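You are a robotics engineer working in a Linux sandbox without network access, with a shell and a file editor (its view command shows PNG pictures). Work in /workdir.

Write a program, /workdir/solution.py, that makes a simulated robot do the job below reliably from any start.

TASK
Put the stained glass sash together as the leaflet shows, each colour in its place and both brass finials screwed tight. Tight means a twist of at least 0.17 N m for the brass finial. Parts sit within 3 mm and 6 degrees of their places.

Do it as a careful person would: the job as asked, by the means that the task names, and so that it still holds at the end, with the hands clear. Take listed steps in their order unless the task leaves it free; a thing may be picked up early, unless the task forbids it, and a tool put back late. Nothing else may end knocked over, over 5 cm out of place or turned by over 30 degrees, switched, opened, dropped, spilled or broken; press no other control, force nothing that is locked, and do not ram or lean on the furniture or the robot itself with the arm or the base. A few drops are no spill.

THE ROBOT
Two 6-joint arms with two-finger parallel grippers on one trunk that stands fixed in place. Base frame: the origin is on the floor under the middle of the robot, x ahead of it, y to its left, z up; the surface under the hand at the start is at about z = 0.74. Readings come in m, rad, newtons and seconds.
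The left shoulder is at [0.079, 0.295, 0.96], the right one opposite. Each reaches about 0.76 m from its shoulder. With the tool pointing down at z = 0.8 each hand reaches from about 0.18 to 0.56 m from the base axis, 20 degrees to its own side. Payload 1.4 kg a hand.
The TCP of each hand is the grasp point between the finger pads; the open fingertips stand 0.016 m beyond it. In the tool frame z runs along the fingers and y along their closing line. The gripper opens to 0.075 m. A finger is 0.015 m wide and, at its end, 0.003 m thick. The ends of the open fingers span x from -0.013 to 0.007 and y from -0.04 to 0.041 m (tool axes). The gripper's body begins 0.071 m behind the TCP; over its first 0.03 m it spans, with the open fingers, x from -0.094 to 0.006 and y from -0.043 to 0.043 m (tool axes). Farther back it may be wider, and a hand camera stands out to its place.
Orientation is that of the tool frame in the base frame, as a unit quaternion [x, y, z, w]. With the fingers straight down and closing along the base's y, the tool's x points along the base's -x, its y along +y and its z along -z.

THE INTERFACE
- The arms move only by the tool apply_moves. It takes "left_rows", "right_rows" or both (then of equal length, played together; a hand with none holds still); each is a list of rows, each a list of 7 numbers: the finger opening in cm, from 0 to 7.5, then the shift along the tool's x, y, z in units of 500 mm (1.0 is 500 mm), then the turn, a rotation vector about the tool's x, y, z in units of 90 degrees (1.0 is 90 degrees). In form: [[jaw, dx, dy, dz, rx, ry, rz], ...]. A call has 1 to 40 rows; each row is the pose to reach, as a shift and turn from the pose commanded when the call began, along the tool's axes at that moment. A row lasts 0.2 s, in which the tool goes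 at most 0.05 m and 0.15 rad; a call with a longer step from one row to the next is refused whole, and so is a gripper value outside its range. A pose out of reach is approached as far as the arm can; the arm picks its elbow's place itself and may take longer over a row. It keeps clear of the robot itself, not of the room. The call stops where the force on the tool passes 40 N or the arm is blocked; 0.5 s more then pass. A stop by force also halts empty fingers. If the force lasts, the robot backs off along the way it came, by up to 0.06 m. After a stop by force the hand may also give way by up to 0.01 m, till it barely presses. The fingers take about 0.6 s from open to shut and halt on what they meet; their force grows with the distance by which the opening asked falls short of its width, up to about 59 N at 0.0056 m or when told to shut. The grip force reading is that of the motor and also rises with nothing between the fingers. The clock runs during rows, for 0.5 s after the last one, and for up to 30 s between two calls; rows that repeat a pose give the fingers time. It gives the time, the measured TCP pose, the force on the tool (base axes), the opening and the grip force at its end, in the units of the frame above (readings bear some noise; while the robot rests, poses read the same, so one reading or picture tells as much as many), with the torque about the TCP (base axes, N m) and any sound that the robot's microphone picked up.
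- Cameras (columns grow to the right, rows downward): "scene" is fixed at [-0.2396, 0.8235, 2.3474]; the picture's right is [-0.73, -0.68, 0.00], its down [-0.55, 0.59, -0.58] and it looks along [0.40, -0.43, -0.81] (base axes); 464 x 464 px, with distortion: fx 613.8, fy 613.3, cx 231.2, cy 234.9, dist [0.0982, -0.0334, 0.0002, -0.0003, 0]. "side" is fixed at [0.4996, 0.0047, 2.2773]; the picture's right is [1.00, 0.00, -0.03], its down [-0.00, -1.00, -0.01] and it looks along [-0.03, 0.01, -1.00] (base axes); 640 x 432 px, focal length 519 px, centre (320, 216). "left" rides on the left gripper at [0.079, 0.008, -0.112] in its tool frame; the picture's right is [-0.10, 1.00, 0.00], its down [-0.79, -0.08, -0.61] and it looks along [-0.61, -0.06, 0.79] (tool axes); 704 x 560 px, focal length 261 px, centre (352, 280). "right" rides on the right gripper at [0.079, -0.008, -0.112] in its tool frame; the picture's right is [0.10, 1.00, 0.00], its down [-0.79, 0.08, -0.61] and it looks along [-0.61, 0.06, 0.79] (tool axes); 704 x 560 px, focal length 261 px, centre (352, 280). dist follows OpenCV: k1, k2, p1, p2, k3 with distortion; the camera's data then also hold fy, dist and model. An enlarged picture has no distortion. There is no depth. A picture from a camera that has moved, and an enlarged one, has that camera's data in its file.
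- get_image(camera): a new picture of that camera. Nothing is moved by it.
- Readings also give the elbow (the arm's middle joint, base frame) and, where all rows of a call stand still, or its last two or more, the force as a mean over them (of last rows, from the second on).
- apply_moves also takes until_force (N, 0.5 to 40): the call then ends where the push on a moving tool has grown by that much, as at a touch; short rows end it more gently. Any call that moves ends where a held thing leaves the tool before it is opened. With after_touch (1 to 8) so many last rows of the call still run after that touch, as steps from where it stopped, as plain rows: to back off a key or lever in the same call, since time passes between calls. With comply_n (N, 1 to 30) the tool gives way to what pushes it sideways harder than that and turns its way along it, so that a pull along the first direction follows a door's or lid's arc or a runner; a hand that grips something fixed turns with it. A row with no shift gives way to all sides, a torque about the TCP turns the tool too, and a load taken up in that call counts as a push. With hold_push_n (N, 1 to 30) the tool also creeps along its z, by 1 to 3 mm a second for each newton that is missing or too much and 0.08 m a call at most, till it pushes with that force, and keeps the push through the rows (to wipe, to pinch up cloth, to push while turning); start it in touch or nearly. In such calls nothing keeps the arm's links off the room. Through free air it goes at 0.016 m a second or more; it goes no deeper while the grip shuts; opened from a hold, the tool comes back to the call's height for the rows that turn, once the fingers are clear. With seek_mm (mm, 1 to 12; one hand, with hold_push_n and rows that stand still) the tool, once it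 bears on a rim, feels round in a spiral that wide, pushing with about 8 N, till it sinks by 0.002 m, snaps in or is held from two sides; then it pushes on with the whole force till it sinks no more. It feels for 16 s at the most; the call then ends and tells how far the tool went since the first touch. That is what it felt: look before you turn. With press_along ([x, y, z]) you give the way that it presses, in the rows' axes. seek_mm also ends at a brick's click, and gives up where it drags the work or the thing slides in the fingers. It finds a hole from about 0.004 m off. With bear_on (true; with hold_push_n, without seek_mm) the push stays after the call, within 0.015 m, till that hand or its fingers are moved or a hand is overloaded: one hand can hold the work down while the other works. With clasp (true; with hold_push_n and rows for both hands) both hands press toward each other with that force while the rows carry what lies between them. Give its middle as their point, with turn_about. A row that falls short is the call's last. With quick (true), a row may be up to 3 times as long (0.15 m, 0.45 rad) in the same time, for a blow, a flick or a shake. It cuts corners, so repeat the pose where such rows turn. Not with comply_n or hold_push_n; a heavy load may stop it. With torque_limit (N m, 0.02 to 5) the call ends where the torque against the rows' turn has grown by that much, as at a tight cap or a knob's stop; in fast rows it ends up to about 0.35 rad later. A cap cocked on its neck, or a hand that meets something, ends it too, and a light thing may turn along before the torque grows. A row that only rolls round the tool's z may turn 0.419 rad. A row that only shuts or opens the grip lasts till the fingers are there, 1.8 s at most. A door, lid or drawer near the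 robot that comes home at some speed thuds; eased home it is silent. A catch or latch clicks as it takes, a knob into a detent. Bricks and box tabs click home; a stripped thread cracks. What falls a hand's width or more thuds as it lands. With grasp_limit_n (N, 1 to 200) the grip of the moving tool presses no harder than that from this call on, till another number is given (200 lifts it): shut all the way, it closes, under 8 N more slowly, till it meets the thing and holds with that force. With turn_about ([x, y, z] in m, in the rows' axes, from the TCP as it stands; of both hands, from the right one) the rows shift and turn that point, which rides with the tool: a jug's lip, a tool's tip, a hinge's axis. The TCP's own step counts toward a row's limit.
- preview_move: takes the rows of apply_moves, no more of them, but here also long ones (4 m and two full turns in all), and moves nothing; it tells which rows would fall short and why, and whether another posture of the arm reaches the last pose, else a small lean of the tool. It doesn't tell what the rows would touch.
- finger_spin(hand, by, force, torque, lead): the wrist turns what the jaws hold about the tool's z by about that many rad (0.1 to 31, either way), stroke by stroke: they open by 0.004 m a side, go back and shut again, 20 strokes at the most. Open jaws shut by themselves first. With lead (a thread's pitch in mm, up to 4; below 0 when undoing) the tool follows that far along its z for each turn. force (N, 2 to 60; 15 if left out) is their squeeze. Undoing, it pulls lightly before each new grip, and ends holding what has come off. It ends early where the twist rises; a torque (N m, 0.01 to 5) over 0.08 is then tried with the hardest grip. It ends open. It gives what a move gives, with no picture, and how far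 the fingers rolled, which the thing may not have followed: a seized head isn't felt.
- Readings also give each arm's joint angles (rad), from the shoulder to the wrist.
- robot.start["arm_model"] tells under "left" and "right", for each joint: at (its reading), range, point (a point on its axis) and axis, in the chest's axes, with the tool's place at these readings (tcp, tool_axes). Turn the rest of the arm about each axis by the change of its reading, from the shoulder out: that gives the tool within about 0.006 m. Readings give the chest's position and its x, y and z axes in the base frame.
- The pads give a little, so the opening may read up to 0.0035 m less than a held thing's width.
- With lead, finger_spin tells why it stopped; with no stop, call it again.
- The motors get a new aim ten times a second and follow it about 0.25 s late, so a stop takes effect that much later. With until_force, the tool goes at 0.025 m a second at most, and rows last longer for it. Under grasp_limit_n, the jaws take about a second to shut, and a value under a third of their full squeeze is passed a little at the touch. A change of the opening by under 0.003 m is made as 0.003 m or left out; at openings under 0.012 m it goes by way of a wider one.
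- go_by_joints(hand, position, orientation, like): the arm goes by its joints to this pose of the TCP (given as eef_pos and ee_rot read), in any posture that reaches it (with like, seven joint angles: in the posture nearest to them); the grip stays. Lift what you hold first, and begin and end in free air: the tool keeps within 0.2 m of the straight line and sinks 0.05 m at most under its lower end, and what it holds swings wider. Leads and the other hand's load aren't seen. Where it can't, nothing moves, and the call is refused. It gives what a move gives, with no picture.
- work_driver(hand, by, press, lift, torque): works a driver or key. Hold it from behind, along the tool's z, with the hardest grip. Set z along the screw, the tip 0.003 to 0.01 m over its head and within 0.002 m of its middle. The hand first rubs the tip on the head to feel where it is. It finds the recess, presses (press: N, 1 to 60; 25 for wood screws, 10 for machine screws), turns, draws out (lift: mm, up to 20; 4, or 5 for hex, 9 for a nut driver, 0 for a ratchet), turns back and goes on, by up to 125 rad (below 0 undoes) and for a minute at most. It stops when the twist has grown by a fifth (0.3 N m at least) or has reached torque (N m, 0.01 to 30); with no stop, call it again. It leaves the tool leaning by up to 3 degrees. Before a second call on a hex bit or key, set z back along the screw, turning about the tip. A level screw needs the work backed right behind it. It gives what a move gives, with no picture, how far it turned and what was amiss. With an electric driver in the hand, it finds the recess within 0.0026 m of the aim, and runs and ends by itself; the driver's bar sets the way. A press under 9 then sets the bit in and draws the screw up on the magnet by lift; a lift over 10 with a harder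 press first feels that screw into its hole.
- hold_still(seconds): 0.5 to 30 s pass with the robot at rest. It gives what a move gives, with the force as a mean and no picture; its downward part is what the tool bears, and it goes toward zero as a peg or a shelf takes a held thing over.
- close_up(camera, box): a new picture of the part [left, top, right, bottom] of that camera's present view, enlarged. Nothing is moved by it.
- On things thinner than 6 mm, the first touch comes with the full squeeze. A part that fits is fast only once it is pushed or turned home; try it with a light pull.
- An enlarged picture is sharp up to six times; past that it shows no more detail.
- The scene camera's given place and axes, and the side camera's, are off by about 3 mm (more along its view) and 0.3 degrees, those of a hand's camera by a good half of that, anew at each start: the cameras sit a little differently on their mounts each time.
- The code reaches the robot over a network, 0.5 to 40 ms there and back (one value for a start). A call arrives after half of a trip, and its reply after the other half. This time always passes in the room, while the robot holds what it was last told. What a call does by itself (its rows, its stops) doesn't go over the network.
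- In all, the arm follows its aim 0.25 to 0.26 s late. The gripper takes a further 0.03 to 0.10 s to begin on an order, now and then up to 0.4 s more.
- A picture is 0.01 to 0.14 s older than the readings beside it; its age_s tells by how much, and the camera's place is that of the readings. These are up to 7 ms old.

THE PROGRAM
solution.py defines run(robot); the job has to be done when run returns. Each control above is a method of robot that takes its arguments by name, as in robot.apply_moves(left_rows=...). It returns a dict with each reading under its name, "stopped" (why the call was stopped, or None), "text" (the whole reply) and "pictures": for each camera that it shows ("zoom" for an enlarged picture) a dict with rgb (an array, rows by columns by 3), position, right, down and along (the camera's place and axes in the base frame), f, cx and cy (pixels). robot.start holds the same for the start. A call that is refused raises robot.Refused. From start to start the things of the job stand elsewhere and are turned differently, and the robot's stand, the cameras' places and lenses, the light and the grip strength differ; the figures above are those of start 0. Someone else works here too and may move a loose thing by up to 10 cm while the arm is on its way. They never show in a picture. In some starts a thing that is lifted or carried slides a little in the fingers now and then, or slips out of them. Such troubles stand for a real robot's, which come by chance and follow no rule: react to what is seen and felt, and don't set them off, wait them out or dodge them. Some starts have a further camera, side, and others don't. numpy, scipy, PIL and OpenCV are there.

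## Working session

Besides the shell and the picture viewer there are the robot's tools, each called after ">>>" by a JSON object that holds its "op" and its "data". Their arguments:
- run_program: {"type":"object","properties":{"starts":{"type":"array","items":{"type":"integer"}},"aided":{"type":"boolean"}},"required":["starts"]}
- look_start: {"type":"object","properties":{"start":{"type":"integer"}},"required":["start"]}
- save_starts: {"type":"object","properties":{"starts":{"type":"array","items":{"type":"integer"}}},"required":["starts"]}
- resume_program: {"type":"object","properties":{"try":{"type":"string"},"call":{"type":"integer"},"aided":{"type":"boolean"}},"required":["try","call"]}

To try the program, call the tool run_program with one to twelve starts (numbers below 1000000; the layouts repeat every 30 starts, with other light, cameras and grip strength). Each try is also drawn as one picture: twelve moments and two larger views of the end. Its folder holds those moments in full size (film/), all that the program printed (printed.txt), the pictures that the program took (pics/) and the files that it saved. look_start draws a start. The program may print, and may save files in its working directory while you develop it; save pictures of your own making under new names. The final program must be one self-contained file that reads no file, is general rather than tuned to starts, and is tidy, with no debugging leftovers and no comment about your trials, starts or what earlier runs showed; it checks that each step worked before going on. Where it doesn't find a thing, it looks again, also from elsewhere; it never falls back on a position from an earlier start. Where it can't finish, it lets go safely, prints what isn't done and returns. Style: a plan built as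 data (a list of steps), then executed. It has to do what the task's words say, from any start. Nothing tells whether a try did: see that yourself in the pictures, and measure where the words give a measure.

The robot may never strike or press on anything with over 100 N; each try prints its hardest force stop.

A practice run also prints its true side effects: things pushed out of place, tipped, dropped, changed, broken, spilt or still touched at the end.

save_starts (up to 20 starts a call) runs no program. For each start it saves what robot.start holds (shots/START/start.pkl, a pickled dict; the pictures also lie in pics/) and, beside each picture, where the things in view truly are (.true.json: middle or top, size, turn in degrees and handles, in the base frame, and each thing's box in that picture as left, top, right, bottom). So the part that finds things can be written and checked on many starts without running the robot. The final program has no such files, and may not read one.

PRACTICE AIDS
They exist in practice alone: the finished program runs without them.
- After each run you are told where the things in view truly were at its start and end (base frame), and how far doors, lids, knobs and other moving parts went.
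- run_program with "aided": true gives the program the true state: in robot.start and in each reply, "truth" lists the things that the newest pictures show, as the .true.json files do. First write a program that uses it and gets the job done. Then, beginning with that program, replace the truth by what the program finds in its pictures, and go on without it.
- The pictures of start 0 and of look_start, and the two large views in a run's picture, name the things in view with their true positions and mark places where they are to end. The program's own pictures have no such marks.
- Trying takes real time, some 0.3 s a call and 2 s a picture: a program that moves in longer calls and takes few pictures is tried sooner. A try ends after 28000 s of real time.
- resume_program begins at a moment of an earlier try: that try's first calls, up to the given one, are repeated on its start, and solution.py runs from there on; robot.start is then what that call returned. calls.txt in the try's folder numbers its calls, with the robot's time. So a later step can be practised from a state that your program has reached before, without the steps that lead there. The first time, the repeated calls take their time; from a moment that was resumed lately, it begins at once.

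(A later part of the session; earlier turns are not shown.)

```bash
cd /workdir; cat src/a_geometry.py src/b_shapes.py src/c_model.py
```

```text
"""Assembles the stained glass sash.

The program keeps a model of the table top, with the pose of every part, of both hands and of the cameras in one
Kalman filter. Pictures correct the model by fitting the parts' edges; all moves are planned in the model.
"""
import contextlib
import itertools
from collections import namedtuple

import cv2
import numpy as np
from scipy.linalg import block_diag
from scipy.spatial import ConvexHull
from scipy.spatial.distance import cdist
from scipy.spatial.transform import Rotation

# ---------------------------------------------------------------------------------------------------------------------
# Geometry. Lengths are in metres, angles in radians; a pose is a 4 x 4 matrix, a twist a shift and a rotation vector.

MM, DEG = 0.001, np.pi / 180
X, Y, Z = np.eye(3)
TABLE_Z = 0.74


class Trouble(Exception):
    """A step did not work out."""


def unit(v):
    return v / np.maximum(np.linalg.norm(v, axis=-1, keepdims=True), 1e-12)


def skew(v):
    return np.array([[0, -v[2], v[1]], [v[2], 0, -v[0]], [-v[1], v[0], 0]])


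def shift(v):
    """The pose (or poses) that only shifts by v."""
    v = np.asarray(v, float)
    T = np.zeros(v.shape[:-1] + (4, 4)) + np.eye(4)
    T[..., :3, 3] = v
    return T


def turn(axis, angle):
    """The pose (or poses) that only turns about a unit axis."""
    angle = np.asarray(angle, float)[..., None, None]
    K = np.zeros((4, 4))
    K[:3, :3] = skew(axis)
    return np.eye(4) + np.sin(angle) * K + (1 - np.cos(angle)) * (K @ K)


def pose(position, rotation):
    T = shift(position)
    T[:3, :3] = rotation.as_matrix()
    return T


def inverse(T):
    out = np.zeros_like(T)
    out[..., :3, :3] = np.swapaxes(T[..., :3, :3], -1, -2)
    out[..., :3, 3] = -np.einsum("...ji,...j->...i", T[..., :3, :3], T[..., :3, 3])
    out[..., 3, 3] = 1
    return out


def apply(T, points):
    """Points (n x 3) carried by a pose, or by each of many poses."""
    return np.asarray(points, float) @ np.swapaxes(T[..., :3, :3], -1, -2) + T[..., None, :3, 3]


def as_pose(twist):
    return pose(twist[:3], Rotation.from_rotvec(twist[3:]))


def as_twist(T):
    return np.r_[T[:3, 3], Rotation.from_matrix(T[:3, :3]).as_rotvec()]


def adjoint(T):
    """Carries a twist from the axes of T to the outer axes."""
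    R = T[:3, :3]
    return np.block([[R, skew(T[:3, 3]) @ R], [np.zeros((3, 3)), R]])


def between(A, B, count):
    """Poses on the straight way from A (left out) to B."""
    step = as_twist(inverse(A) @ B)
    return np.array([A @ as_pose(step * (k + 1) / count) for k in range(count)])


def grid(*axes):
    return np.array(list(itertools.product(*axes)), float)


# ---------------------------------------------------------------------------------------------------------------------
# Kinematics of the arms, for one set of joint angles or for many at once.

SIDE = {"left": 1.0, "right": -1.0}
JOINT_LOW = np.array([-2.583, -1.536, 0.3, -1.536, 0.035, -2.059])
JOINT_HIGH = np.array([3.019, 2.059, 3.054, 1.536, 3.107, 2.059])
JOINT_ZERO = np.array([0, 0, 0, 0, np.pi / 2, 0])
LINKS = np.array([[0.02, 0, 0], [0, 0, 0.264], [-0.06, 0, 0.245], [0, 0, 0.074], [0, 0, 0], [0.044, 0, 0.1663]])
ARM_MASSES = [(1, LINKS[1] / 2, 1.2), (2, LINKS[2] / 2, 1.0), (3, LINKS[3] / 2, 0.85), (5, [0, 0, 0.066], 0.6)]


def arm_base(hand):
    return np.array([0.06, 0.3 * SIDE[hand], 0.96])


def joint_axes(hand):
    return np.array([-SIDE[hand] * Z, Y, Y, Y, -SIDE[hand] * X, -SIDE[hand] * Z])


def chain(hand, q):
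    """The poses of the six links, each at its joint, and last that of the tool."""
    T, poses = shift(arm_base(hand)), []
    for j, axis in enumerate(joint_axes(hand)):
        poses.append(T @ turn(axis, q[..., j] - JOINT_ZERO[j]))
        T = poses[-1] @ shift(LINKS[j])
    return np.stack(poses + [T], axis=-3)


def joint_twists(hand, links):
    """The twist that a turn of each joint gives the tool (6 x 6, in base axes about the base's origin)."""
    axes = np.einsum("...jab,jb->...ja", links[..., :6, :3, :3], joint_axes(hand))
    return np.swapaxes(np.concatenate([np.cross(links[..., :6, :3, 3], axes), axes], axis=-1), -1, -2)


def joints_for(hand, T):
    """The joint angles, elbow up, that put the tool at T; NaN where T is too far away."""
    side, R = SIDE[hand], T[..., :3, :3]
    wrist = T[..., :3, 3] - R @ LINKS[5] - arm_base(hand)
    heading = np.arctan2(wrist[..., 1], wrist[..., 0])
    R = turn(Z, -heading)[..., :3, :3] @ R
    pitch = np.arctan2(R[..., 0, 2], R[..., 2, 2]) % (2 * np.pi)
    lean = np.arcsin(np.clip(R[..., 1, 2], -1, 1))
    roll = np.arctan2(R[..., 1, 0], R[..., 1, 1])
    out = np.hypot(wrist[..., 0], wrist[..., 1]) - LINKS[0, 0] - LINKS[3, 2] * np.sin(pitch)
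    up = wrist[..., 2] - LINKS[3, 2] * np.cos(pitch)
    upper, fore = np.linalg.norm(LINKS[1:3], axis=1)
    cos = (out ** 2 + up ** 2 - upper ** 2 - fore ** 2) / (2 * upper * fore)
    bend = np.arccos(np.where(np.abs(cos) <= 1, cos, np.nan))
    shoulder = np.arctan2(out, up) - np.arctan2(fore * np.sin(bend), upper + fore * cos)
    elbow = bend + np.arctan2(-LINKS[2, 0], LINKS[2, 2])
    return np.stack([-side * heading, shoulder, elbow, pitch - shoulder - elbow, np.pi / 2 + side * lean, -side * roll], -1)


def gravity_load(hand, links, masses):
    """The torque at each joint from masses, each given as link, centre and kg."""
    axes = np.einsum("...jab,jb->...ja", links[..., :6, :2, :3], joint_axes(hand))
    load = np.zeros(axes.shape[:-1])
    for k, centre, mass in masses:
        lever = apply(links[..., k, :, :], [centre]) - links[..., :6, :3, 3]
        load += (np.arange(6) <= k) * 9.81 * mass * (axes[..., 1] * lever[..., 0] - axes[..., 0] * lever[..., 1])
    return load


# ---------------------------------------------------------------------------------------------------------------------
# The shapes of the parts. Their sizes are given in mm; each stands on its own origin, with its length along x.

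TABLE, WOOD, BRASS, RED, GREEN, BLUE, YELLOW, PAPER, STEEL, HOLE, UNKNOWN = range(11)
COLOURS = np.array([[85, 115, 138], [155, 100, 58], [170, 130, 40], [170, 30, 30], [20, 125, 60], [30, 60, 160],
                    [205, 145, 15], [205, 195, 182], [140, 140, 140], [35, 22, 12], [0, 0, 0]], float)
GLASS = {"red": RED, "green": GREEN, "blue": BLUE, "yellow": YELLOW}
RAIL_TOP, STILE_TOP, STUD_TOP, STUD_X, MORTISE_X, BAY_X, RACK_PITCH = 26, 163, 195, 136, 43.7, 87.4, 60


class Solids:
    """A union of convex solids, each given by its corners."""

    def __init__(self, clouds):
        self.hulls = [ConvexHull(cloud) for cloud in clouds]
        planes = [np.unique(np.round(hull.equations, 7) + 0.0, axis=0) for hull in self.hulls]
        self.planes, self.firsts = np.vstack(planes), np.cumsum([0] + [len(p) for p in planes[:-1]])

    def distance(self, points):
        """How far each point lies outside, at least; below zero it lies inside."""
        heights = points @ self.planes[:, :3].T + self.planes[:, 3]
        return np.maximum.reduceat(heights, self.firsts, axis=1).min(axis=1)

    def hits(self, origin, rays):
        """Where each ray first enters, as a multiple of the ray; infinite where it misses."""
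        slope = rays @ self.planes[:, :3].T
        t = -(self.planes[:, :3] @ origin + self.planes[:, 3]) / np.where(np.abs(slope) < 1e-12, 1e-12, slope)
        enter = np.maximum.reduceat(np.where(slope <= -1e-12, t, -np.inf), self.firsts, axis=1)
        leave = np.minimum.reduceat(np.where(slope > -1e-12, t, np.inf), self.firsts, axis=1)
        return np.where((enter < leave) & (leave > 0), enter, np.inf).min(axis=1)

    def edges(self):
        """Each edge as its two ends, the normals of its two faces and the number of its solid."""
        for k, hull in enumerate(self.hulls):
            for face, (corners, beside) in enumerate(zip(hull.simplices, hull.neighbors)):
                for opposite, other in enumerate(beside):
                    n1, n2 = hull.equations[[face, other], :3]
                    if other > face and n1 @ n2 < 0.99999:
                        yield (*hull.points[np.delete(corners, opposite)], n1, n2, k)


def along(a, b, spacing):
    count = max(1, int(np.linalg.norm(b - a) / spacing))
    return a + (np.arange(count)[:, None] + 0.5) / count * (b - a)


class Shape(Solids):
    """A part: its solids, a rough hull to keep clear of, and points along the edges that can show in a picture."""

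    def __init__(self, material, solids, steel=(), holes=(), doubt=0.08, spacing=1.5):
        clouds = [np.asarray(cloud) * MM for cloud in (*solids, *steel)]
        super().__init__(clouds)
        self.material, self.doubt, self.spacing = material, doubt * MM, spacing * MM
        self.rough = Solids([cloud if len(cloud) <= 8 else bounding_box(cloud) for cloud in clouds])
        self.vertices = np.vstack(clouds)
        self.box = bounding_box(self.vertices)
        self.centre, self.radius = self.box.mean(axis=0), np.linalg.norm(np.ptp(self.box, axis=0)) / 2
        inner = np.random.default_rng(0).uniform(self.box[0], self.box[-1], (4000, 3))
        self.inner = inner[self.distance(inner) < 0][:int(30 + 400 * self.radius)]
        self.skin = np.vstack([[a, *along(a, b, 8 * MM), b] for a, b, *_ in self.rough.edges()])
        self.skin = self.skin[np.unique(np.round(self.skin / (3 * MM)), axis=0, return_index=True)[1]]
        edges = [(a, b, n1, n2, material if k < len(solids) else STEEL) for a, b, n1, n2, k in self.edges()]
        for rim in holes:
            face = unit(np.cross(rim[1] - rim[0], rim[2] - rim[1]))
            edges += [(a, b, face, np.cross(face, unit(b - a)), HOLE) for a, b in zip(rim * MM, np.roll(rim, -1, axis=0) * MM)]
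        rows = np.array([[*point, *unit(b - a), *n1, *n2, kind, number] for number, (a, b, n1, n2, kind) in enumerate(edges)
                         for point in along(a, b, self.spacing)])
        rows = rows[(rows[:, 12] == HOLE) | self.is_crease(rows[:, :3], rows[:, 3:6], rows[:, 6:9])]
        self.points, self.tangents, self.normals1, self.normals2 = (rows[:, i:i + 3] for i in (0, 3, 6, 9))
        self.materials, self.edge_numbers = rows[:, 12:].astype(int).T
        self.rounded = np.sum(self.normals1 * self.normals2, axis=1) > 0.85

    def is_crease(self, points, tangents, normals):
        """Tells the true edges from those that lie inside the part, or flat in one of its faces."""
        across = np.cross(tangents, normals)
        inside = sum(self.distance(points + 0.2 * MM * (np.cos(a) * normals + np.sin(a) * across)) < 0
                     for a in (np.arange(32) + 0.5) * np.pi / 16)
        return (inside != 16) & (inside < 29)


def bounding_box(points):
    return grid(*zip(points.min(axis=0), points.max(axis=0)))


def span(width, middle=0.0):
    return middle - width / 2, middle + width / 2


def lathe(profile, x=0.0, sides=16):
    return np.array([[x + r * np.cos(a), r * np.sin(a), z] for r, z in profile for a in np.arange(sides) * 2 * np.pi / sides])


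def prism(xs, section):
    return np.array([[x, y, z] for x in xs for y, z in section])


def slab(length, width, height, radius):
    """A board with rounded edges."""
    ball = lathe([(radius * np.cos(a), radius * np.sin(a)) for a in np.arange(-90, 91, 30) * DEG], sides=8)
    return np.vstack([ball + c for c in grid(span(length - 2 * radius), span(width - 2 * radius), (radius, height - radius))])


def cheeks(xs, foot, top):
    """The two walls of a groove for the glass, with its wider mouth at the top."""
    return [prism(xs, [(s * 2.5, foot), (s * 12, foot), (s * 12, top), (s * 4.5, top), (s * 2.5, top - 3.3)]) for s in (-1, 1)]


def make_shapes():
    frame = [slab(326, 70, 8, 3.5), grid(span(306), span(40), (8, RAIL_TOP))]
    upright = [grid(span(10), span(16), (0, 17)), grid(span(10), span(24), (17, 154)),
               lathe([(4.3, 154), (4.3, 159), (1.6, 164)])]
    cross_bar = [grid(span(65.7), span(6.7), (3.3, 10.7)), grid(span(76), span(4), span(7.2, 7))]
    rack = [slab(90, 170, 6, 2.9)]
    for s in (-1, 1):
        frame += [grid((s * 126.1, s * 148), span(24), (RAIL_TOP, STILE_TOP)), *cheeks((s * 121.1, s * 126.1), RAIL_TOP, STILE_TOP)]
        upright += cheeks((s * 5, s * 10), 17, 154)
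        cross_bar.append(prism(span(65.7), [(s * y, z) for y, z in ((10, 0), (10, 14), (4.7, 14), (3.35, 10.7), (3.35, 3.3), (4.7, 0))]))
        rack += [grid(span(89.6), span(7.1, k * RACK_PITCH + s * 6.35), (6, 19.5)) for k in (-1, 0, 1)]
    studs = [lathe([(3, STILE_TOP), (3, STUD_TOP - 1), (2, STUD_TOP)], s * STUD_X, 12) for s in (-1, 1)]
    mortises = [grid(span(10.4, s * MORTISE_X), span(16.5), [RAIL_TOP])[[0, 2, 3, 1]] for s in (-1, 1)]
    sockets = [grid(span(11), span(17, s * 35), [22.7])[[0, 2, 3, 1]] for s in (-1, 1)]
    bores = [lathe([(r, 20)], s * x) for s in (-1, 1) for r, x in ((3.5, STUD_X), (4.5, MORTISE_X))]
    finial = [lathe([(12.5, 0), (12.5, 14.4)], sides=24), lathe([(12.4, 14.4), (9.7, 20.8), (3.75, 25.6)], sides=24),
              lathe([(3.75, 25.6), (1, 32)], sides=12)]
    leaflet = [prism(span(420), [(0, 0), (3, 0), (148, 274), (151, 274)]), grid(span(420), (0, 200), (0, 2))]
    return {"frame": Shape(WOOD, frame, studs, mortises), "upright": Shape(WOOD, upright), "cross bar": Shape(WOOD, cross_bar),
            "head rail": Shape(WOOD, [grid(span(306), span(30), (0, 20))], holes=bores),
            "finial": Shape(BRASS, finial, holes=[lathe([(4.2, 0)])[::-1]], doubt=0.2), "rack": Shape(WOOD, rack, spacing=3),
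            "block": Shape(WOOD, [slab(60, 130, 6, 2.9), grid(span(60), span(130), (6, 22.7))], holes=sockets, doubt=0.2, spacing=3),
            "leaflet": Shape(PAPER, leaflet, spacing=20),
            **{name + " pane": Shape(glass, [grid(span(76), span(4), (0, 64))]) for name, glass in GLASS.items()}}


SHAPES = make_shapes()

# The robot as balls (x, y, z, radius). A finger is a wedge: straight on the camera's side, slanted on the other.
FINGER_Z = [-58, -51, -46, -37, -21, 0, 16]
FINGER_BACK, FINGER_THICKNESS, FINGER_FRONT = [-97, -97, -80, -60, -40, -19, -5], [38, 36, 32, 26, 18, 10, 3], 8


def finger_balls():
    balls = []
    for z in (14.5, 11, 7, 2, -4, -12, -21, -31, -42):
        radius, back = np.interp(z, FINGER_Z, FINGER_THICKNESS) / 2, np.interp(z, FINGER_Z, FINGER_BACK)
        xs = np.linspace(back + 1.3 * radius, FINGER_FRONT - radius, int((FINGER_FRONT - back) / radius / 1.3))
        balls += [[x, radius, z, radius] for x in xs]
    for z in np.arange(10, -52, -5):
        balls += [[np.interp(z, FINGER_Z, FINGER_BACK) + 2, 1.5, z, 1.5], [FINGER_FRONT - 1.5, 1.5, z, 1.5]]
    return np.array(balls + [[x, y, -58, 9] for x in np.linspace(-92, 0, 7) for y in (9, 29)]) * MM


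FINGER_BALLS = finger_balls()
HAND_BALLS = np.vstack([grid(np.linspace(-88, -3, 5), (-31, -10, 10, 31), [-75], [16]), grid([-44], [0], (-110, -140), [36]),
                        [[-80, 0, -100, 20]]]) * MM
CAMERA_BALLS = np.vstack([grid(np.arange(-5, 70, 14), [0], [-122], [9]), [[88, 0, -122, 23]]]) * MM
ARM_BALLS = {1: grid([0], [0], np.linspace(53, 264, 5), [50]) * MM,
             2: np.vstack([[-30, 0, 0, 45], grid([-60], [0], np.linspace(30, 245, 7), [38])]) * MM,
             3: np.array([[0, 0, 37, 40], [0, 0, 74, 40], [-45, 0, 40, 30], [-70, 0, 72, 45], [-76, 0, 98, 27]]) * MM}
SHUT_HAND = np.vstack([FINGER_BALLS, FINGER_BALLS * [1, -1, 1, 1], HAND_BALLS, CAMERA_BALLS])
SPREAD = np.outer(np.sign(SHUT_HAND[:, 1]) * (np.arange(len(SHUT_HAND)) < 2 * len(FINGER_BALLS)), [0, 0.5, 0, 0])
COARSE = np.flatnonzero((SHUT_HAND[:, 3] > 8 * MM) | (SHUT_HAND[:, 2] > 0.012))


def hand_balls(opening):
    """The balls of a hand in the tool's axes, for one opening or for many."""
    return SHUT_HAND + np.multiply.outer(opening, SPREAD)


def arm_balls(links):
    """The centres and radii of the balls that make up an arm without its hand."""
    centres = [apply(links[..., k, :, :], balls[:, :3]) for k, balls in ARM_BALLS.items()]
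    return np.concatenate(centres, axis=-2), np.concatenate([balls[:, 3] for balls in ARM_BALLS.values()])


# ---------------------------------------------------------------------------------------------------------------------
# The model: bodies whose poses hang on each other, and the filter that holds the corrections to these poses.

class Filter:
    def __init__(self):
        self.mean, self.covariance = np.zeros(0), np.zeros((0, 0))

    def extend(self, sigma):
        """Adds unknowns with these standard deviations and gives their places."""
        size, more = len(self.mean), len(sigma)
        self.mean, self.covariance = np.pad(self.mean, (0, more)), np.pad(self.covariance, (0, more))
        self.fade(slice(size, size + more), 0, np.diag(np.square(sigma)))
        return slice(size, size + more)

    def fade(self, places, keep, noise):
        """Keeps that share of some unknowns, and adds noise to them."""
        self.mean[places] *= keep
        self.covariance[places] *= keep
        self.covariance[:, places] *= keep
        self.covariance[places, places] += noise


def doubt(shifts, turns):
    """The standard deviations of a twist, from mm and degrees."""
    return np.r_[np.broadcast_to(shifts, 3) * MM, np.broadcast_to(turns, 3) * DEG]


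class Body:
    """A part or a camera. Its pose is held relative to what carries it: the table (None), another body or a hand."""

    def __init__(self, filter_, kind, carrier, local, sigma):
        self.filter, self.kind, self.carrier, self.local, self.places = filter_, kind, carrier, local, filter_.extend(sigma)

    def __str__(self):
        return self.kind

    @property
    def shape(self):
        return SHAPES[self.kind]

    def relative(self):
        return self.local @ as_pose(self.filter.mean[self.places])

    def pose(self):
        return self.carrier.pose() @ self.relative() if self.carrier else self.relative()

    def centre(self):
        return apply(self.pose(), [self.shape.centre])[0]

    def jacobian(self):
        """The twist of the body for a change of each unknown."""
        J = self.carrier.jacobian() if self.carrier else np.zeros((6, len(self.filter.mean)))
        J[:, self.places] += adjoint(self.carrier.pose() @ self.local if self.carrier else self.local)
        return J

    def put(self, carrier, local, sigma=np.zeros(6)):
        """Starts afresh from a new pose."""
        self.carrier, self.local = carrier, local
        self.filter.fade(self.places, 0, np.diag(np.square(sigma)))

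    def loosen(self, sigma, pivot=None):
        """Allows that the body has moved, by a twist about its centre or about a pose given in its axes."""
        spread = adjoint(as_pose(self.filter.mean[self.places]) @ (shift(self.shape.centre) if pivot is None else pivot)) * sigma
        self.filter.fade(self.places, 1, spread @ spread.T)

    def jog(self, slide, yaw):
        """Allows that the body has slid and turned on the table, by about so many mm and degrees."""
        self.loosen(doubt([slide, slide, 0.02], [0.01, 0.01, yaw]), inverse(self.pose()) @ shift(self.centre()))

    def rides_on(self, other):
        return self is other or isinstance(self.carrier, Body) and self.carrier.rides_on(other)


# ---------------------------------------------------------------------------------------------------------------------
# Seeing: the edges of the bodies are looked for near where the model has them, from coarse to fine.

SEEN_WELL, SEEN_AT_ALL, FINEST = 0.24, 0.15, 0.8


class View:
    def __init__(self, picture, camera):
        self.camera, self.f, self.rgb = camera, picture["f"], np.ascontiguousarray(picture["rgb"])
        self.middle, self.size = np.array([picture["cx"], picture["cy"]]) - 0.5, np.array(self.rgb.shape[1::-1])

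    def project(self, points):
        """Pixels and depths of points of the room."""
        local = apply(inverse(self.camera.pose()), points)
        return local[..., :2] / np.maximum(local[..., 2:], 1e-3) * self.f + self.middle, local[..., 2]

    def shows(self, pixels, depths):
        return (depths > 0.03) & np.all((pixels > 4) & (pixels < self.size - 5), axis=-1)

    def rays(self, pixels):
        return np.column_stack([(pixels - self.middle) / self.f, np.ones(len(pixels))]) @ self.camera.pose()[:3, :3].T


class Camera(Body):
    def __init__(self, filter_, name, arm, picture, sigma):
        T = pose(picture["position"], Rotation.from_matrix(np.column_stack([picture[k] for k in ("right", "down", "along")])))
        super().__init__(filter_, name, arm, inverse(chain(name, arm.q)[6]) @ T if arm else T, sigma)
        self.whole, self.table_colour = View(picture, self), None


def ball_hits(origin, rays, balls):
    """Where each ray first meets one of the balls, as a multiple of the ray."""
    centres, length = balls[:, :3] - origin, np.linalg.norm(rays, axis=1, keepdims=True)
    ahead = rays @ centres.T / length
    inside = balls[:, 3] ** 2 - np.sum(centres ** 2, axis=1) + ahead ** 2
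    return np.where((inside > 0) & (ahead > 0), ahead - np.sqrt(np.abs(inside)), np.inf).min(axis=1) / length[:, 0]


class Outline:
    """The edges of one body that one view should show, and the changes of colour found across them."""

    def __init__(self, view, body, scene, plain):
        self.view, self.body = view, body
        shape, T, C = body.shape, body.pose(), view.camera.pose()
        points = apply(T, shape.points)
        pixels, depths = view.project(points)
        sight = shape.points - apply(inverse(T), [C[:3, 3]])
        front1, front2 = (np.sum(normals * sight, axis=1) < 0 for normals in (shape.normals1, shape.normals2))
        chosen = np.flatnonzero(view.shows(pixels, depths) & np.where(shape.rounded, front1 != front2, front1 | front2))
        if len(chosen):
            pitch = shape.spacing * view.f / np.median(depths[chosen])
            chosen = chosen[::max(1, int(4 / pitch), len(chosen) // 900)]
        rays = points[chosen] - C[:3, 3]
        chosen = chosen[scene.cast(view.camera, rays)[0] > 1 - 0.7 * MM / np.linalg.norm(rays, axis=1)]
        tangents = view.project(points[chosen] + 0.1 * MM * shape.tangents[chosen] @ T[:3, :3].T)[0] - pixels[chosen]
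        usable = np.linalg.norm(tangents, axis=1) * depths[chosen] / view.f > 0.03 * MM
        normals = unit(tangents) @ [[0, 1], [-1, 0]]
        before, after = (scene.cast(view.camera, view.rays(pixels[chosen] + s * normals))[1] for s in (-2, 2))
        change = COLOURS[after] - COLOURS[before]
        change -= change.mean(axis=1, keepdims=True)
        signed = (np.linalg.norm(change, axis=1) > 35) & (before != UNKNOWN) & (after != UNKNOWN) & (shape.materials[chosen] < STEEL)
        hole = (shape.materials[chosen] == HOLE) & (shape.material == WOOD)
        inward = view.project(points[chosen] + 0.1 * MM * shape.normals2[chosen] @ T[:3, :3].T)[0] - pixels[chosen]
        change[hole] = np.sign(np.sum(inward * normals, axis=1))[hole, None] * (COLOURS[HOLE] - COLOURS[WOOD])
        signed |= hole
        usable &= signed | plain
        chosen, self.normals, self.change, self.signed = (a[usable] for a in (chosen, normals, unit(change), signed))
        self.pixels, self.scale = pixels[chosen], view.f / depths[chosen]
        self.edges = np.unique(shape.edge_numbers[chosen], return_inverse=True)[1]
        slope = -np.sum(self.normals * (self.pixels - view.middle), axis=1) / view.f
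        push = np.column_stack([self.normals, slope]) * self.scale[:, None] @ C[:3, :3].T @ T[:3, :3]
        self.rows = np.hstack([push, np.cross(shape.points[chosen], push)])
        self.jacobian = adjoint(inverse(T)) @ (body.jacobian() - view.camera.jacobian())

    def spread(self):
        """By how many pixels the edges may lie off."""
        covariance = self.jacobian @ self.body.filter.covariance @ self.jacobian.T
        return np.sqrt(np.percentile(np.sum(self.rows @ covariance * self.rows, axis=1), 80))

    def probe(self, sigma):
        """Finds the three strongest changes of colour across each edge point."""
        steps = np.arange(-int(2 * sigma) - 4, int(2 * sigma) + 5)
        profile = 0.0
        for aside in (-2, 0, 2):
            at = (self.pixels + aside * self.normals @ [[0, 1], [-1, 0]])[:, None] + steps[:, None] * self.normals[:, None]
            profile += cv2.remap(self.view.rgb, at.astype(np.float32), None, cv2.INTER_LINEAR, None, cv2.BORDER_REPLICATE) / 3
        slope = profile[:, 2:] - profile[:, :-2]
        score = np.where(self.signed[:, None], np.einsum("nsc,nc->ns", slope, self.change), np.linalg.norm(slope, axis=2) / 2)
        a, b, c = score[:, :-2], score[:, 1:-1], score[:, 2:]
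        offsets = steps[2:-2] + np.clip((a - c) / np.minimum(a - 2 * b + c, -1e-6) / 2, -0.5, 0.5)
        strengths = np.where((b > a) & (b >= c) & (b > 3), b * b / (b * b + 144), 0)
        best = np.argsort(-strengths, axis=1)[:, :3]
        self.offsets, self.strengths = np.take_along_axis(offsets, best, 1), np.take_along_axis(strengths, best, 1)
        self.sigma = sigma

    def evidence(self, twist):
        """What the edges near a twist of the body say of it, as information matrix and vector; each edge may be biased."""
        likely = self.strengths * np.exp(-((self.offsets - (self.rows @ twist)[:, None]) / self.sigma) ** 2 / 2)
        total = likely.sum(axis=1)
        offsets, self.weights = np.sum(likely * self.offsets, axis=1) / (total + 1e-9), total / (total + 0.3)
        weights = self.weights / self.sigma ** 2 / 2
        table = np.column_stack([self.rows, offsets])
        sums = np.stack([np.bincount(self.edges, weights * column) for column in table.T], axis=1)
        bias = (self.body.shape.doubt * self.scale.mean()) ** 2 + (0.3 * self.sigma) ** 2
        joint = table.T * weights @ table - sums.T / (np.bincount(self.edges, weights) + 1 / bias) @ sums
        return joint[:6, :6], joint[:6, 6]

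    def coverage(self):
        """How well the edges that were found, and all of them, fix each direction; those between colours count the most."""
        ways = unit(self.rows[:, :3])
        weighted = ways.T * np.where(self.signed, 1, 0.2)
        return np.array([weighted * self.weights @ ways, weighted @ ways])


def support(body, outlines):
    """The share of a body's edges that were found, in the direction for which it is least. In the frame, only its height is open."""
    found, expected = sum(outline.coverage() for outline in outlines if outline.body is body)
    floor = (0.01 * np.trace(expected) + 2) * np.eye(3)
    shares = np.array([expected + floor, found + floor * np.trace(found) / np.trace(expected)])
    return np.linalg.eigvals(np.linalg.solve(*shares[:, 2:, 2:] if str(body.carrier) == "frame" else shares)).real.min()


def certainty(supports, body):
    """From 1 on, a body counts as seen. Brass mirrors what is near it, and so shows fewer edges; of the frame, no more than
    a stud may show beside the head rail."""
    share = max(supports.get(body, 0), 0, *[supports[rail] for rail in supports if rail.kind == "head rail" and rail.carrier is body])
    return share / (SEEN_WELL if body.kind != "finial" else SEEN_AT_ALL if body.carrier else 0.8 * SEEN_WELL)


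def fit(scene, views, bodies, within=np.inf):
    """Corrects the model by the edges of these bodies in these views; tells for each body in sight how well it fits."""
    state, prior = scene.filter, scene.filter.mean.copy()
    sigmas = {}
    for view, body in itertools.product(views, [body for body in bodies if body.kind != "leaflet"]):
        outline = Outline(view, body, scene, True)
        if len(outline.rows) >= 12:
            sigmas[view, body] = np.clip(min(1.3 * outline.spread(), within * outline.scale.mean()), 2 * FINEST, 30)
    supports = {}
    while sigmas:
        outlines = [Outline(view, body, scene, sigma < 4) for (view, body), sigma in sigmas.items()]
        outlines = [outline for outline in outlines if len(outline.rows) >= 8]
        for outline in outlines:
            outline.probe(sigmas[outline.view, outline.body])
        last = max(sigmas.values()) <= FINEST
        twists = [np.zeros(6)] * len(outlines)
        start = state.mean.copy()
        for round_ in range(6):
            found = [outline.evidence(twist) for outline, twist in zip(outlines, twists)]
            if last and round_ == 4:
                supports = {body: support(body, outlines) for body in {outline.body for outline in outlines}}
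                found = [pair for pair, outline in zip(found, outlines) if supports[outline.body] > SEEN_AT_ALL]
                outlines = [outline for outline in outlines if supports[outline.body] > SEEN_AT_ALL]
            if not outlines:
                state.mean, gain = prior.copy(), None
                break
            H = np.vstack([outline.jacobian for outline in outlines])
            A, b = block_diag(*[matrix for matrix, _ in found]), np.concatenate([vector for _, vector in found])
            HP = H @ state.covariance
            gain = np.linalg.solve(np.eye(len(b)) + HP @ H.T @ A, HP).T
            state.mean = prior + gain @ (b - A @ H @ (prior - start))
            twists = (H @ (state.mean - start)).reshape(-1, 6)
        if last:
            if gain is not None:
                covariance = state.covariance - gain @ A @ HP
                state.covariance = (covariance + covariance.T) / 2
            break
        sigmas = {pair: max(FINEST, 0.5 * sigma) for pair, sigma in sigmas.items()}
    return supports
```

```bash
cd /workdir; cat src/d_arm.py src/g_grasps.py
```

```text
# ---------------------------------------------------------------------------------------------------------------------
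# An arm. Its true pose differs from the readings by the joints' offsets, sag and play, by a twist of the whole that the joints
# take up, and by a twist of the tool; the filter learns them all. Its joints trail their aim by their friction, which each
# move allows for.

FRICTION = np.array([3.5, 11, 8, 6.5, 7.5, 7]) / 1000
MOST_LAG = np.array([16, 30, 22, 20, 18, 17]) / 1000
SMALLEST_STEP = np.array([0.4, 4, 3, 3, 4, 4]) / 1000
PLAY = np.array([2.9, 0, 0, 0, 0.9, 0.8]) / 1000
SAG = np.array([0, 0.6, 0.9, 10, 22, 10]) / 1000
USUAL_ERRORS = np.r_[[0, 0.008, 0, 0, 0, 0], SAG, PLAY, [0, 0, 0.8 * MM, 0, -1 * DEG, 0], np.zeros(6)]
ARM_DOUBT = np.r_[[0.01, 0.008, 0.01, 0.04, 0.03, 0.04], SAG * [0, 0.5, 0.6, 0.2, 0.2, 0.4], PLAY * 0.3, doubt(1, [0.15, 0.45, 0.1]), doubt(2.5, 0.3)]
DRIFT_DOUBT = doubt(1.2, 0.3)
ERROR_PACE = 0.012
JOINT_MARGIN = np.array([0.05, 0.05, 0.25, 0.03, 0.3, 0.05])
STIFFNESS = np.array([80, 80, 80, 40, 12, 12])
OPEN = 0.075


class Stopped(Trouble):
    """A move ended before its time."""


def strides(hand, path):
    """The length of each step of a path of joint angles, with a turn of 3 rad counting as a metre."""
    tools = chain(hand, path)[:, 6]
    steps = inverse(tools[:-1]) @ tools[1:]
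    turns = np.maximum(Rotation.from_matrix(steps[:, :3, :3]).magnitude(), np.abs(np.diff(path, axis=0)).max(axis=1))
    return np.maximum(np.linalg.norm(steps[:, :3, 3], axis=1), turns / 3) + 1e-9


def error_twists(hand, q, slack, masses):
    """The twist that each of an arm's errors gives its tool."""
    links = chain(hand, q)
    joints = joint_twists(hand, links)
    return np.hstack([joints, joints * gravity_load(hand, links, masses), -joints * slack, np.eye(6), adjoint(links[6])])


def error_coupling(hand):
    """Pointing down in the middle of its range, a hand is where it reads: the arm as a whole is shifted by what its errors add there."""
    middle = np.array([0.4, 0.3 * SIDE[hand], 0.9])
    shifts = (adjoint(shift(-middle)) @ error_twists(hand, joints_for(hand, shift(middle) @ turn(Y, np.pi)), 0, ARM_MASSES))[:3]
    coupling, others = np.eye(len(ARM_DOUBT)), np.r_[:18, 21:24]
    coupling[18:21, others] = -shifts[:, others]
    return coupling


class Arm:
    def __init__(self, robot, filter_, hand):
        self.robot, self.filter, self.hand, self.other, self.remembered, self.burden = robot, filter_, hand, None, {}, []
        self.places, self.drift, self.coupling = filter_.extend(ARM_DOUBT), filter_.extend(DRIFT_DOUBT), error_coupling(hand)
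        self.q, self.slack = np.delete(robot.start[hand + "_joint angles"], 2), np.zeros(6)
        self.read(robot.start)
        self.aim, self.jaw, self.lags, self.astray = self.q, OPEN, np.array([-FRICTION, FRICTION]), True
        self.camera = Camera(filter_, hand, self, robot.start["pictures"][hand], doubt(1.3, 0.2))

    def __str__(self):
        return self.hand + " hand"

    def read(self, reply):
        """Takes the joint angles from a reply, refined by the tool's position, which is given more finely."""
        q = np.delete(reply[self.hand + "_joint angles"], 2)
        links = chain(self.hand, q)
        J = (adjoint(shift(-links[6, :3, 3])) @ joint_twists(self.hand, links))[:3]
        q += J.T @ np.linalg.solve(J @ J.T + 0.02 * np.eye(3), reply[self.hand + "_eef_pos"] - links[6, :3, 3])
        keep = np.exp(-np.linalg.norm(q - self.q) / 0.4)
        self.filter.fade(self.drift, keep, (1 - keep ** 2) * np.diag(DRIFT_DOUBT ** 2))
        self.slack = np.clip(self.slack + (q - self.q) / np.maximum(PLAY, 1e-6), -1, 1)
        self.q, self.width, self.reply = q, reply[self.hand + "_grip_width"], reply

    def call(self, control, **arguments):
        """Calls a control of the robot and reads both arms, as the idle one creeps, too."""
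        try:
            reply = getattr(self.robot, control)(**arguments)
        except self.robot.Refused as refusal:
            raise Trouble(f"a move of the {self} was refused: {refusal}") from refusal
        self.read(reply)
        self.other.read(reply)
        return reply

    def errors(self):
        """The joints' offsets, sag and play, and the twists of the whole arm and of the tool."""
        *errors, tool = np.split(self.coupling @ (USUAL_ERRORS + self.filter.mean[self.places]), 5)
        return *errors, tool + self.filter.mean[self.drift]

    def deflection(self, q):
        """What has to be added to read joint angles. It grows steeply as the elbow gets straight."""
        (offset, sag, play, whole, _), links = self.errors(), chain(self.hand, q)
        taken_up = np.linalg.solve(joint_twists(self.hand, links), np.broadcast_to(whole, q.shape)[..., None])[..., 0]
        return offset + sag * gravity_load(self.hand, links, ARM_MASSES + self.burden) - play * self.slack + taken_up

    def links(self, q):
        links = chain(self.hand, q + self.deflection(q))
        links[..., 6, :, :] = links[..., 6, :, :] @ as_pose(self.errors()[-1])
        return links

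    def present(self):
        """The true poses of the links as the arm stands."""
        key = self.q.tobytes() + self.filter.mean[self.places.start:self.drift.stop].tobytes()
        if key not in self.remembered:
            self.remembered = {key: self.links(self.q)}
        return self.remembered[key]

    def pose(self):
        return self.present()[6]

    def jacobian(self):
        """It is taken at the read angles, so that a second look from the same place seems to tell nothing new."""
        J, twists = np.zeros((6, len(self.filter.mean))), error_twists(self.hand, self.q, self.slack, ARM_MASSES + self.burden)
        J[:, self.places], J[:, self.drift] = twists @ self.coupling, twists[:, -6:]
        return J

    def mistrust(self):
        """Allows that the arm's errors are somewhat other than learnt so far."""
        self.filter.fade(self.places, 1, np.diag(np.square(0.25 * ARM_DOUBT)))
        self.filter.fade(self.drift, 1, np.diag(np.square(3 * DRIFT_DOUBT)))

    def solve(self, T, margin=1.0):
        """The read joint angles at which the tool truly is at T; NaN where the arm can't get there."""
        (offset, _, _, whole, tool), wanted = self.errors(), T.reshape(-1, 4, 4)
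        q, aims, rest = np.full((len(wanted), 6), np.nan), wanted, np.arange(len(wanted))
        for _ in range(5):
            guess = joints_for(self.hand, inverse(as_pose(whole)) @ aims @ inverse(as_pose(tool))) - offset
            near = np.all((guess > JOINT_LOW - 0.03) & (guess < JOINT_HIGH + 0.03), axis=1)
            rest, guess, reached = rest[near], guess[near], self.links(guess[near])[:, 6]
            done = np.linalg.norm((reached - wanted[rest]) * [0.1, 0.1, 0.1, 1], axis=(1, 2)) < 0.3 * MM
            q[rest[done]] = guess[done]
            rest, aims = rest[~done], (wanted[rest] @ inverse(reached) @ aims[near])[~done]
            if not len(rest):
                break
        inside = np.all((q > JOINT_LOW + margin * JOINT_MARGIN) & (q < JOINT_HIGH - margin * JOINT_MARGIN), axis=1)
        return np.where(inside[:, None], q, np.nan).reshape(T.shape[:-2] + (6,))

    def balls(self, q=None, which=COARSE):
        """The balls that make up the arm as it stands, or in another posture."""
        hand, links = hand_balls(self.width)[which], self.present() if q is None else self.links(q)
        return np.vstack([np.column_stack([apply(links[6], hand[:, :3]), hand[:, 3]]), np.column_stack(arm_balls(links))])

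    def send(self, aims, **options):
        """Moves the aim through these joint angles, a row for each."""
        starts = np.vstack([self.aim, aims[:-1]])
        counts = np.ceil(strides(self.hand, np.vstack([self.aim, aims])) / (0.14 if options.get("quick") else 0.047)).astype(int)
        aims = np.vstack([np.linspace(start, aim, count + 1)[1:] for start, aim, count in zip(starts, aims, counts)])
        for part in np.array_split(aims, (len(aims) + 39) // 40):
            steps = inverse(chain(self.hand, self.aim)[6]) @ chain(self.hand, part)[:, 6]
            rows = [[100 * self.jaw, *(as_twist(step) / np.repeat([0.5, np.pi / 2], 3)).tolist()] for step in steps]
            self.call("apply_moves", **{self.hand + "_rows": rows}, **options)
            self.aim = part[-1]
            if self.reply["stopped"] or "out of reach" in self.reply["text"]:
                self.aim, self.astray = self.q, True
                raise Stopped(f"the {self} was stopped: {self.reply['stopped'] or 'out of reach'}")

    def resume(self):
        """After a stop the aim isn't known exactly; a move by the joints, in free air, sets it anew."""
        T = chain(self.hand, self.q)[6]
        aim = self.q
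        with contextlib.suppress(Trouble):
            self.call("go_by_joints", hand=self.hand, position=T[:3, 3].tolist(), like=np.insert(self.q, 2, 0).tolist(),
                      orientation=Rotation.from_matrix(T[:3, :3]).as_quat().tolist())
            self.aim, self.astray = aim, False

    def follow(self, path, pace, learn=True, **options):
        """Goes along a path of joint angles from where the arm is, by about pace a row at the most. It goes slower where
        the deflection changes much, as that follows only slowly."""
        path = np.vstack([self.q, path])
        changes = np.abs(np.diff(self.deflection(path), axis=0)).max(axis=1)
        effort = np.r_[0, np.cumsum(np.maximum(strides(self.hand, path) / pace, changes / ERROR_PACE))]
        count = int(np.ceil(effort[-1])) + 2 * (effort[-1] > 2)
        speeds = np.minimum(1, np.minimum(np.arange(count) + 1, count - np.arange(count)) / 2.5)
        stations = np.column_stack([np.interp(np.cumsum(speeds) / speeds.sum() * effort[-1], effort, joint) for joint in path.T])
        droop = gravity_load(self.hand, chain(self.hand, stations), self.burden) / STIFFNESS
        start, lag, aims = self.q, self.aim - self.q + droop[0], stations - droop
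        for aim, step in zip(aims, np.diff(stations, axis=0, prepend=[start])):
            lag = np.clip(lag + 8 * step, *self.lags)
            aim += lag
        self.send(np.clip(aims, JOINT_LOW + 0.005, JOINT_HIGH - 0.005), **options)
        if learn:
            way = stations[-1] - stations[max(0, count - 4)] if count > 3 else stations[-1] - start
            asked = np.array([way < -SMALLEST_STEP, way > SMALLEST_STEP])
            lags = self.lags + asked * 0.4 * np.clip(self.aim - self.q + droop[-1] - self.lags, -FRICTION, FRICTION)
            lags = np.clip(lags, -MOST_LAG, MOST_LAG)
            self.lags = lags.mean(axis=0) + np.outer([-1, 1], np.maximum((lags[1] - lags[0]) / 2, 0.5 * FRICTION))

    def trace(self, tools, pace, learn=True, **options):
        """Goes through poses of the tool."""
        path = self.solve(tools, margin=0.2)
        if np.isnan(path[-1]).any():
            raise Trouble(f"the {self} can't reach that far")
        self.follow(path[~np.isnan(path).any(axis=1)], pace, learn, **options)

    def glide(self, T, pace=0.012, learn=True):
        """Goes in a straight line."""
        self.trace(between(self.pose(), T, 12), pace, learn)

    def steer(self, T, point=(0, 0, 0), yaw_weight=0.04, pace=0.004, learn=True):
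        """Takes a short step to T. Joints that would have too little to do stay; the others keep the point over its place."""
        here, there = apply(self.pose(), [point])[0], apply(T, [point])[0]
        weights = np.array([1, 1, 0.15, 0.04, 0.04, yaw_weight])
        error = weights * np.r_[there - here, as_twist(T @ inverse(self.pose()))[3:]]
        twists = np.array([as_twist(moved) / 1e-4 for moved in self.links(self.q + 1e-4 * np.eye(6))[:, 6] @ inverse(self.pose())])
        J = weights[:, None] * (adjoint(shift(-here)) @ twists.T)
        free = np.ones(6, bool)
        for _ in range(3):
            step = np.linalg.solve((J * free).T @ (J * free) + 1e-5 * np.eye(6), (J * free).T @ error)
            free &= (np.abs(step) > SMALLEST_STEP) & (self.q + step > JOINT_LOW + FRICTION) & (self.q + step < JOINT_HIGH - FRICTION)
        if free.any():
            self.follow([self.q + free * (step + PLAY * (np.sign(step) - self.slack))], pace, learn)

    def press(self, force, point):
        """Pushes with a force at a point of the tool, for a moment, and lets the tool go where it is pushed."""
        at = apply(self.pose(), [point])[0]
        torques = (adjoint(shift(-at)) @ joint_twists(self.hand, self.present()))[:3].T @ force
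        rest = self.q - gravity_load(self.hand, self.present(), self.burden) / STIFFNESS + self.lags.mean(axis=0)
        self.send(rest + np.outer([0.5, 1, 1], torques / STIFFNESS))

    def miss(self, T, point=(0, 0, 0)):
        """The way that a point of the tool still has to go."""
        return apply(T, [point])[0] - apply(self.pose(), [point])[0]

    def grip(self, opening, force=200):
        self.jaw = min(opening, OPEN)
        self.send(self.aim[None], grasp_limit_n=force)


# ---------------------------------------------------------------------------------------------------------------------
# Grasps: poses of the tool in a part's axes. A rough grasp isn't square to the part; it serves only to fetch it nearer.

Grasps = namedtuple("Grasps", "poses points widths openings costs rough")
FINGERTIP, PADS = np.array([1.5, 0, 16]) * MM, np.zeros(3)
MASSES = {"frame": 0.38, "rail": 0.11, "upright": 0.04, "finial": 0.07, "bar": 0.01, "pane": 0.05, "block": 0.11}


def grasp_family(width, points, tilts, yaws=(0, 180), leans=(0,), best_tilt=0, by=FINGERTIP, cost=0.0, rough_opening=None,
                 axes=np.eye(4)):
    """Grasps that bring the tool's point 'by' to one of the points (mm); a tilt turns the fingers away from the camera."""
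    angles = grid(yaws, tilts, leans)
    point, (yaw, tilt, lean) = np.repeat(points, len(angles), axis=0), np.tile(angles.T, len(points))
    poses = shift(point * MM) @ turn(Z, yaw * DEG) @ turn(X, lean * DEG) @ turn(Y, np.pi - tilt * DEG) @ shift(-by)
    each = np.ones(len(poses))
    return Grasps(inverse(axes) @ poses, apply(inverse(axes), point * MM), width * MM * each, min((rough_opening or width + 16) * MM, OPEN) * each,
                  cost + ((tilt - best_tilt) / 45) ** 2 + (lean / 12) ** 2, each * bool(rough_opening) > 0)


def joined(*families):
    return Grasps(*map(np.concatenate, zip(*families)))


def chosen(grasps, which):
    return Grasps(*(field[which] for field in grasps))


def askew(angle):
    return angle, -angle, 180 + angle, 180 - angle


def presses(kind, rest):
    """Ways to bear with shut fingers on the middle of a lying part, in order to drag it."""
    box = apply(rest, SHAPES[kind].box) / MM
    top, stances = np.r_[box[:, :2].mean(axis=0), box[:, 2].max()], [*grid((0, 25, 50), [0]), *grid([0], (-66, -55, -40, 40, 55, 66))]
    ways = joined(*[grasp_family(0, [top + (4 + tilt / 10 + abs(lean) / 25) * Z], [tilt], range(0, 360, 20), [lean], axes=rest)
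                    for tilt, lean in stances])
    return ways._replace(openings=ways.widths, rough=~ways.rough)


def make_grasps():
    stiles, shaft, tilts = grid((-134.5, 134.5), [0], (70, 105, 140)), grid([0], [0], (75, 95, 115, 135)), np.arange(-30, 51, 5)
    slots, lying = (-RACK_PITCH, 0, RACK_PITCH), dict(by=FINGERTIP / 2, axes=FINIAL_LYING)
    upright, *lying_upright = (joined(grasp_family(24, shaft, angles, best_tilt=best, by=by),
                                      grasp_family(20, shaft, angles, (90, 270), best_tilt=best, by=by, cost=0.1))
                               for angles, best, by in ((np.arange(-55, 56, 10), 25, PADS), (np.arange(60, 131, 10), 80, 0.75 * FINGERTIP),
                                                        (np.arange(-130, -59, 10), -50, 0.75 * FINGERTIP)))
    by_the_ends = [grasp_family(65.7, points, (-50, -36, 36, 44, 50, 52, 54, 55, 68), (90, 270), cost=5, rough_opening=75, axes=turn(Z, yaw) @ rest)
                   for points, rest in zip(([[0, -8, 7], [0, -8.5, 10]], [[0, -5, 16]]), RESTS["cross bar"]) for yaw in (0, np.pi)]
    pane = grasp_family(4, grid(np.arange(-24, 25, 3), [0], [54]), np.arange(-15, 41, 5), best_tilt=10)
    by_the_edges = [grasp_family(64, grid((-28, 0, 28), [0], [0.8 + 6.5 * abs(np.sin(tilt * DEG))]), [tilt], axes=RESTS["red pane"][0])
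                    for tilt in tilts]
    rail = joined(grasp_family(30, grid(np.arange(-90, 91, 15), [0], [6]), np.arange(-20, 41, 10)),
                  grasp_family(20, grid(np.arange(-90, 91, 30), [0], [20]), np.arange(-20, 41, 10), rough_opening=35, axes=RESTS["head rail"][1]))
    return {
        "upright": upright, "lying upright": joined(*lying_upright),
        "cross bar": joined(grasp_family(20, grid(np.arange(-18, 19, 6), [0], [7.5]), tilts, best_tilt=10),
                            grasp_family(20, [[0, 0, 7.5]], tilts[2::2], leans=(-17, -9, 9, 17), cost=1, rough_opening=33),
                            grasp_family(20, [[0, 0, 7.5]], tilts[6::2], askew(20), (-9, 0, 9), cost=2, rough_opening=46),
                            grasp_family(20, [[0, 0, 7]], tilts[6::2], askew(40), cost=4, rough_opening=66),
                            grasp_family(20, grid((-26, 26), [0], [9]), (-35, -25, 35, 45, 50, 53), cost=2, rough_opening=36),
                            grasp_family(14, [[0, 0, 8]], tilts, rough_opening=30, axes=RESTS["cross bar"][1]), *by_the_ends),
        "block": grasp_family(60, grid([0], (-30, 0, 30), [10]), np.arange(-20, 41, 10), (90, 270)),
        "head rail": rail._replace(costs=rail.costs + 15 * np.abs(rail.points[:, 0])),
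        "finial": joined(grasp_family(24, [[0, 0, 4]], [0], np.arange(0, 360, 30)),
                         grasp_family(24, [[0, 0, 9]], (-20, 20, 30, 40), np.arange(0, 360, 30), by=FINGERTIP / 2),
                         grasp_family(24, [[0, 0, 15]], tilts, **lying),
                         grasp_family(24, [[0, 0, 17]], tilts[::2], leans=(-22, -11, 11, 22), rough_opening=36, **lying),
                         grasp_family(24, [[0, 0, 15]], tilts, askew(15), cost=1, rough_opening=44, **lying),
                         grasp_family(24, [[0, 0, 16]], tilts[6::2], askew(20), (-12, 12), cost=1, rough_opening=44, **lying),
                         grasp_family(24, [[0, 0, 15]], tilts, askew(30), cost=2, rough_opening=46, **lying),
                         grasp_family(32, [[8.5, 0, 15]], tilts, (90, 270), cost=3, rough_opening=52, **lying)),
        "frame": joined(grasp_family(40, grid(np.arange(-30, 31, 15), [0], [13]), np.arange(-10, 31, 10)),
                        grasp_family(27, stiles, np.arange(-10, 71, 10), (90, 270), best_tilt=30, by=PADS, cost=0.5),
                        grasp_family(24, stiles, np.arange(0, 71, 10), best_tilt=30, by=PADS, cost=3)),
        "rack": grasp_family(19.8, grid((-20, 0, 20), slots, [11]), np.arange(-20, 31, 10), leans=(-8, -4, 0, 4, 8)),
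        "hooked pane": grasp_family(16, grid([0], slots, [56]), (0, 10), leans=(-30, -22, -14, 14, 22, 30), rough_opening=34),
        "standing pane": joined(pane, grasp_family(4, grid((-22, 22), [0], [48]), (-60, -52, -45, -38, -30, 30, 38, 45, 52, 60))),
        "lying pane": joined(*by_the_edges), **{name + " pane": pane for name in GLASS}}


GRASPS = make_grasps()
FINIAL_GRASP = GRASPS["finial"].poses[0]


def posture_costs(q):
    """Grows near the ends of the joints; infinite for postures out of reach."""
    tight = np.maximum(0, [0.75 - q[..., 2], 4 * (q[..., 3] - 1.42), np.abs(q[..., 5]) - 1.75])
    return np.nan_to_num(2 * tight.sum(axis=0), nan=np.inf, posinf=np.inf)
```

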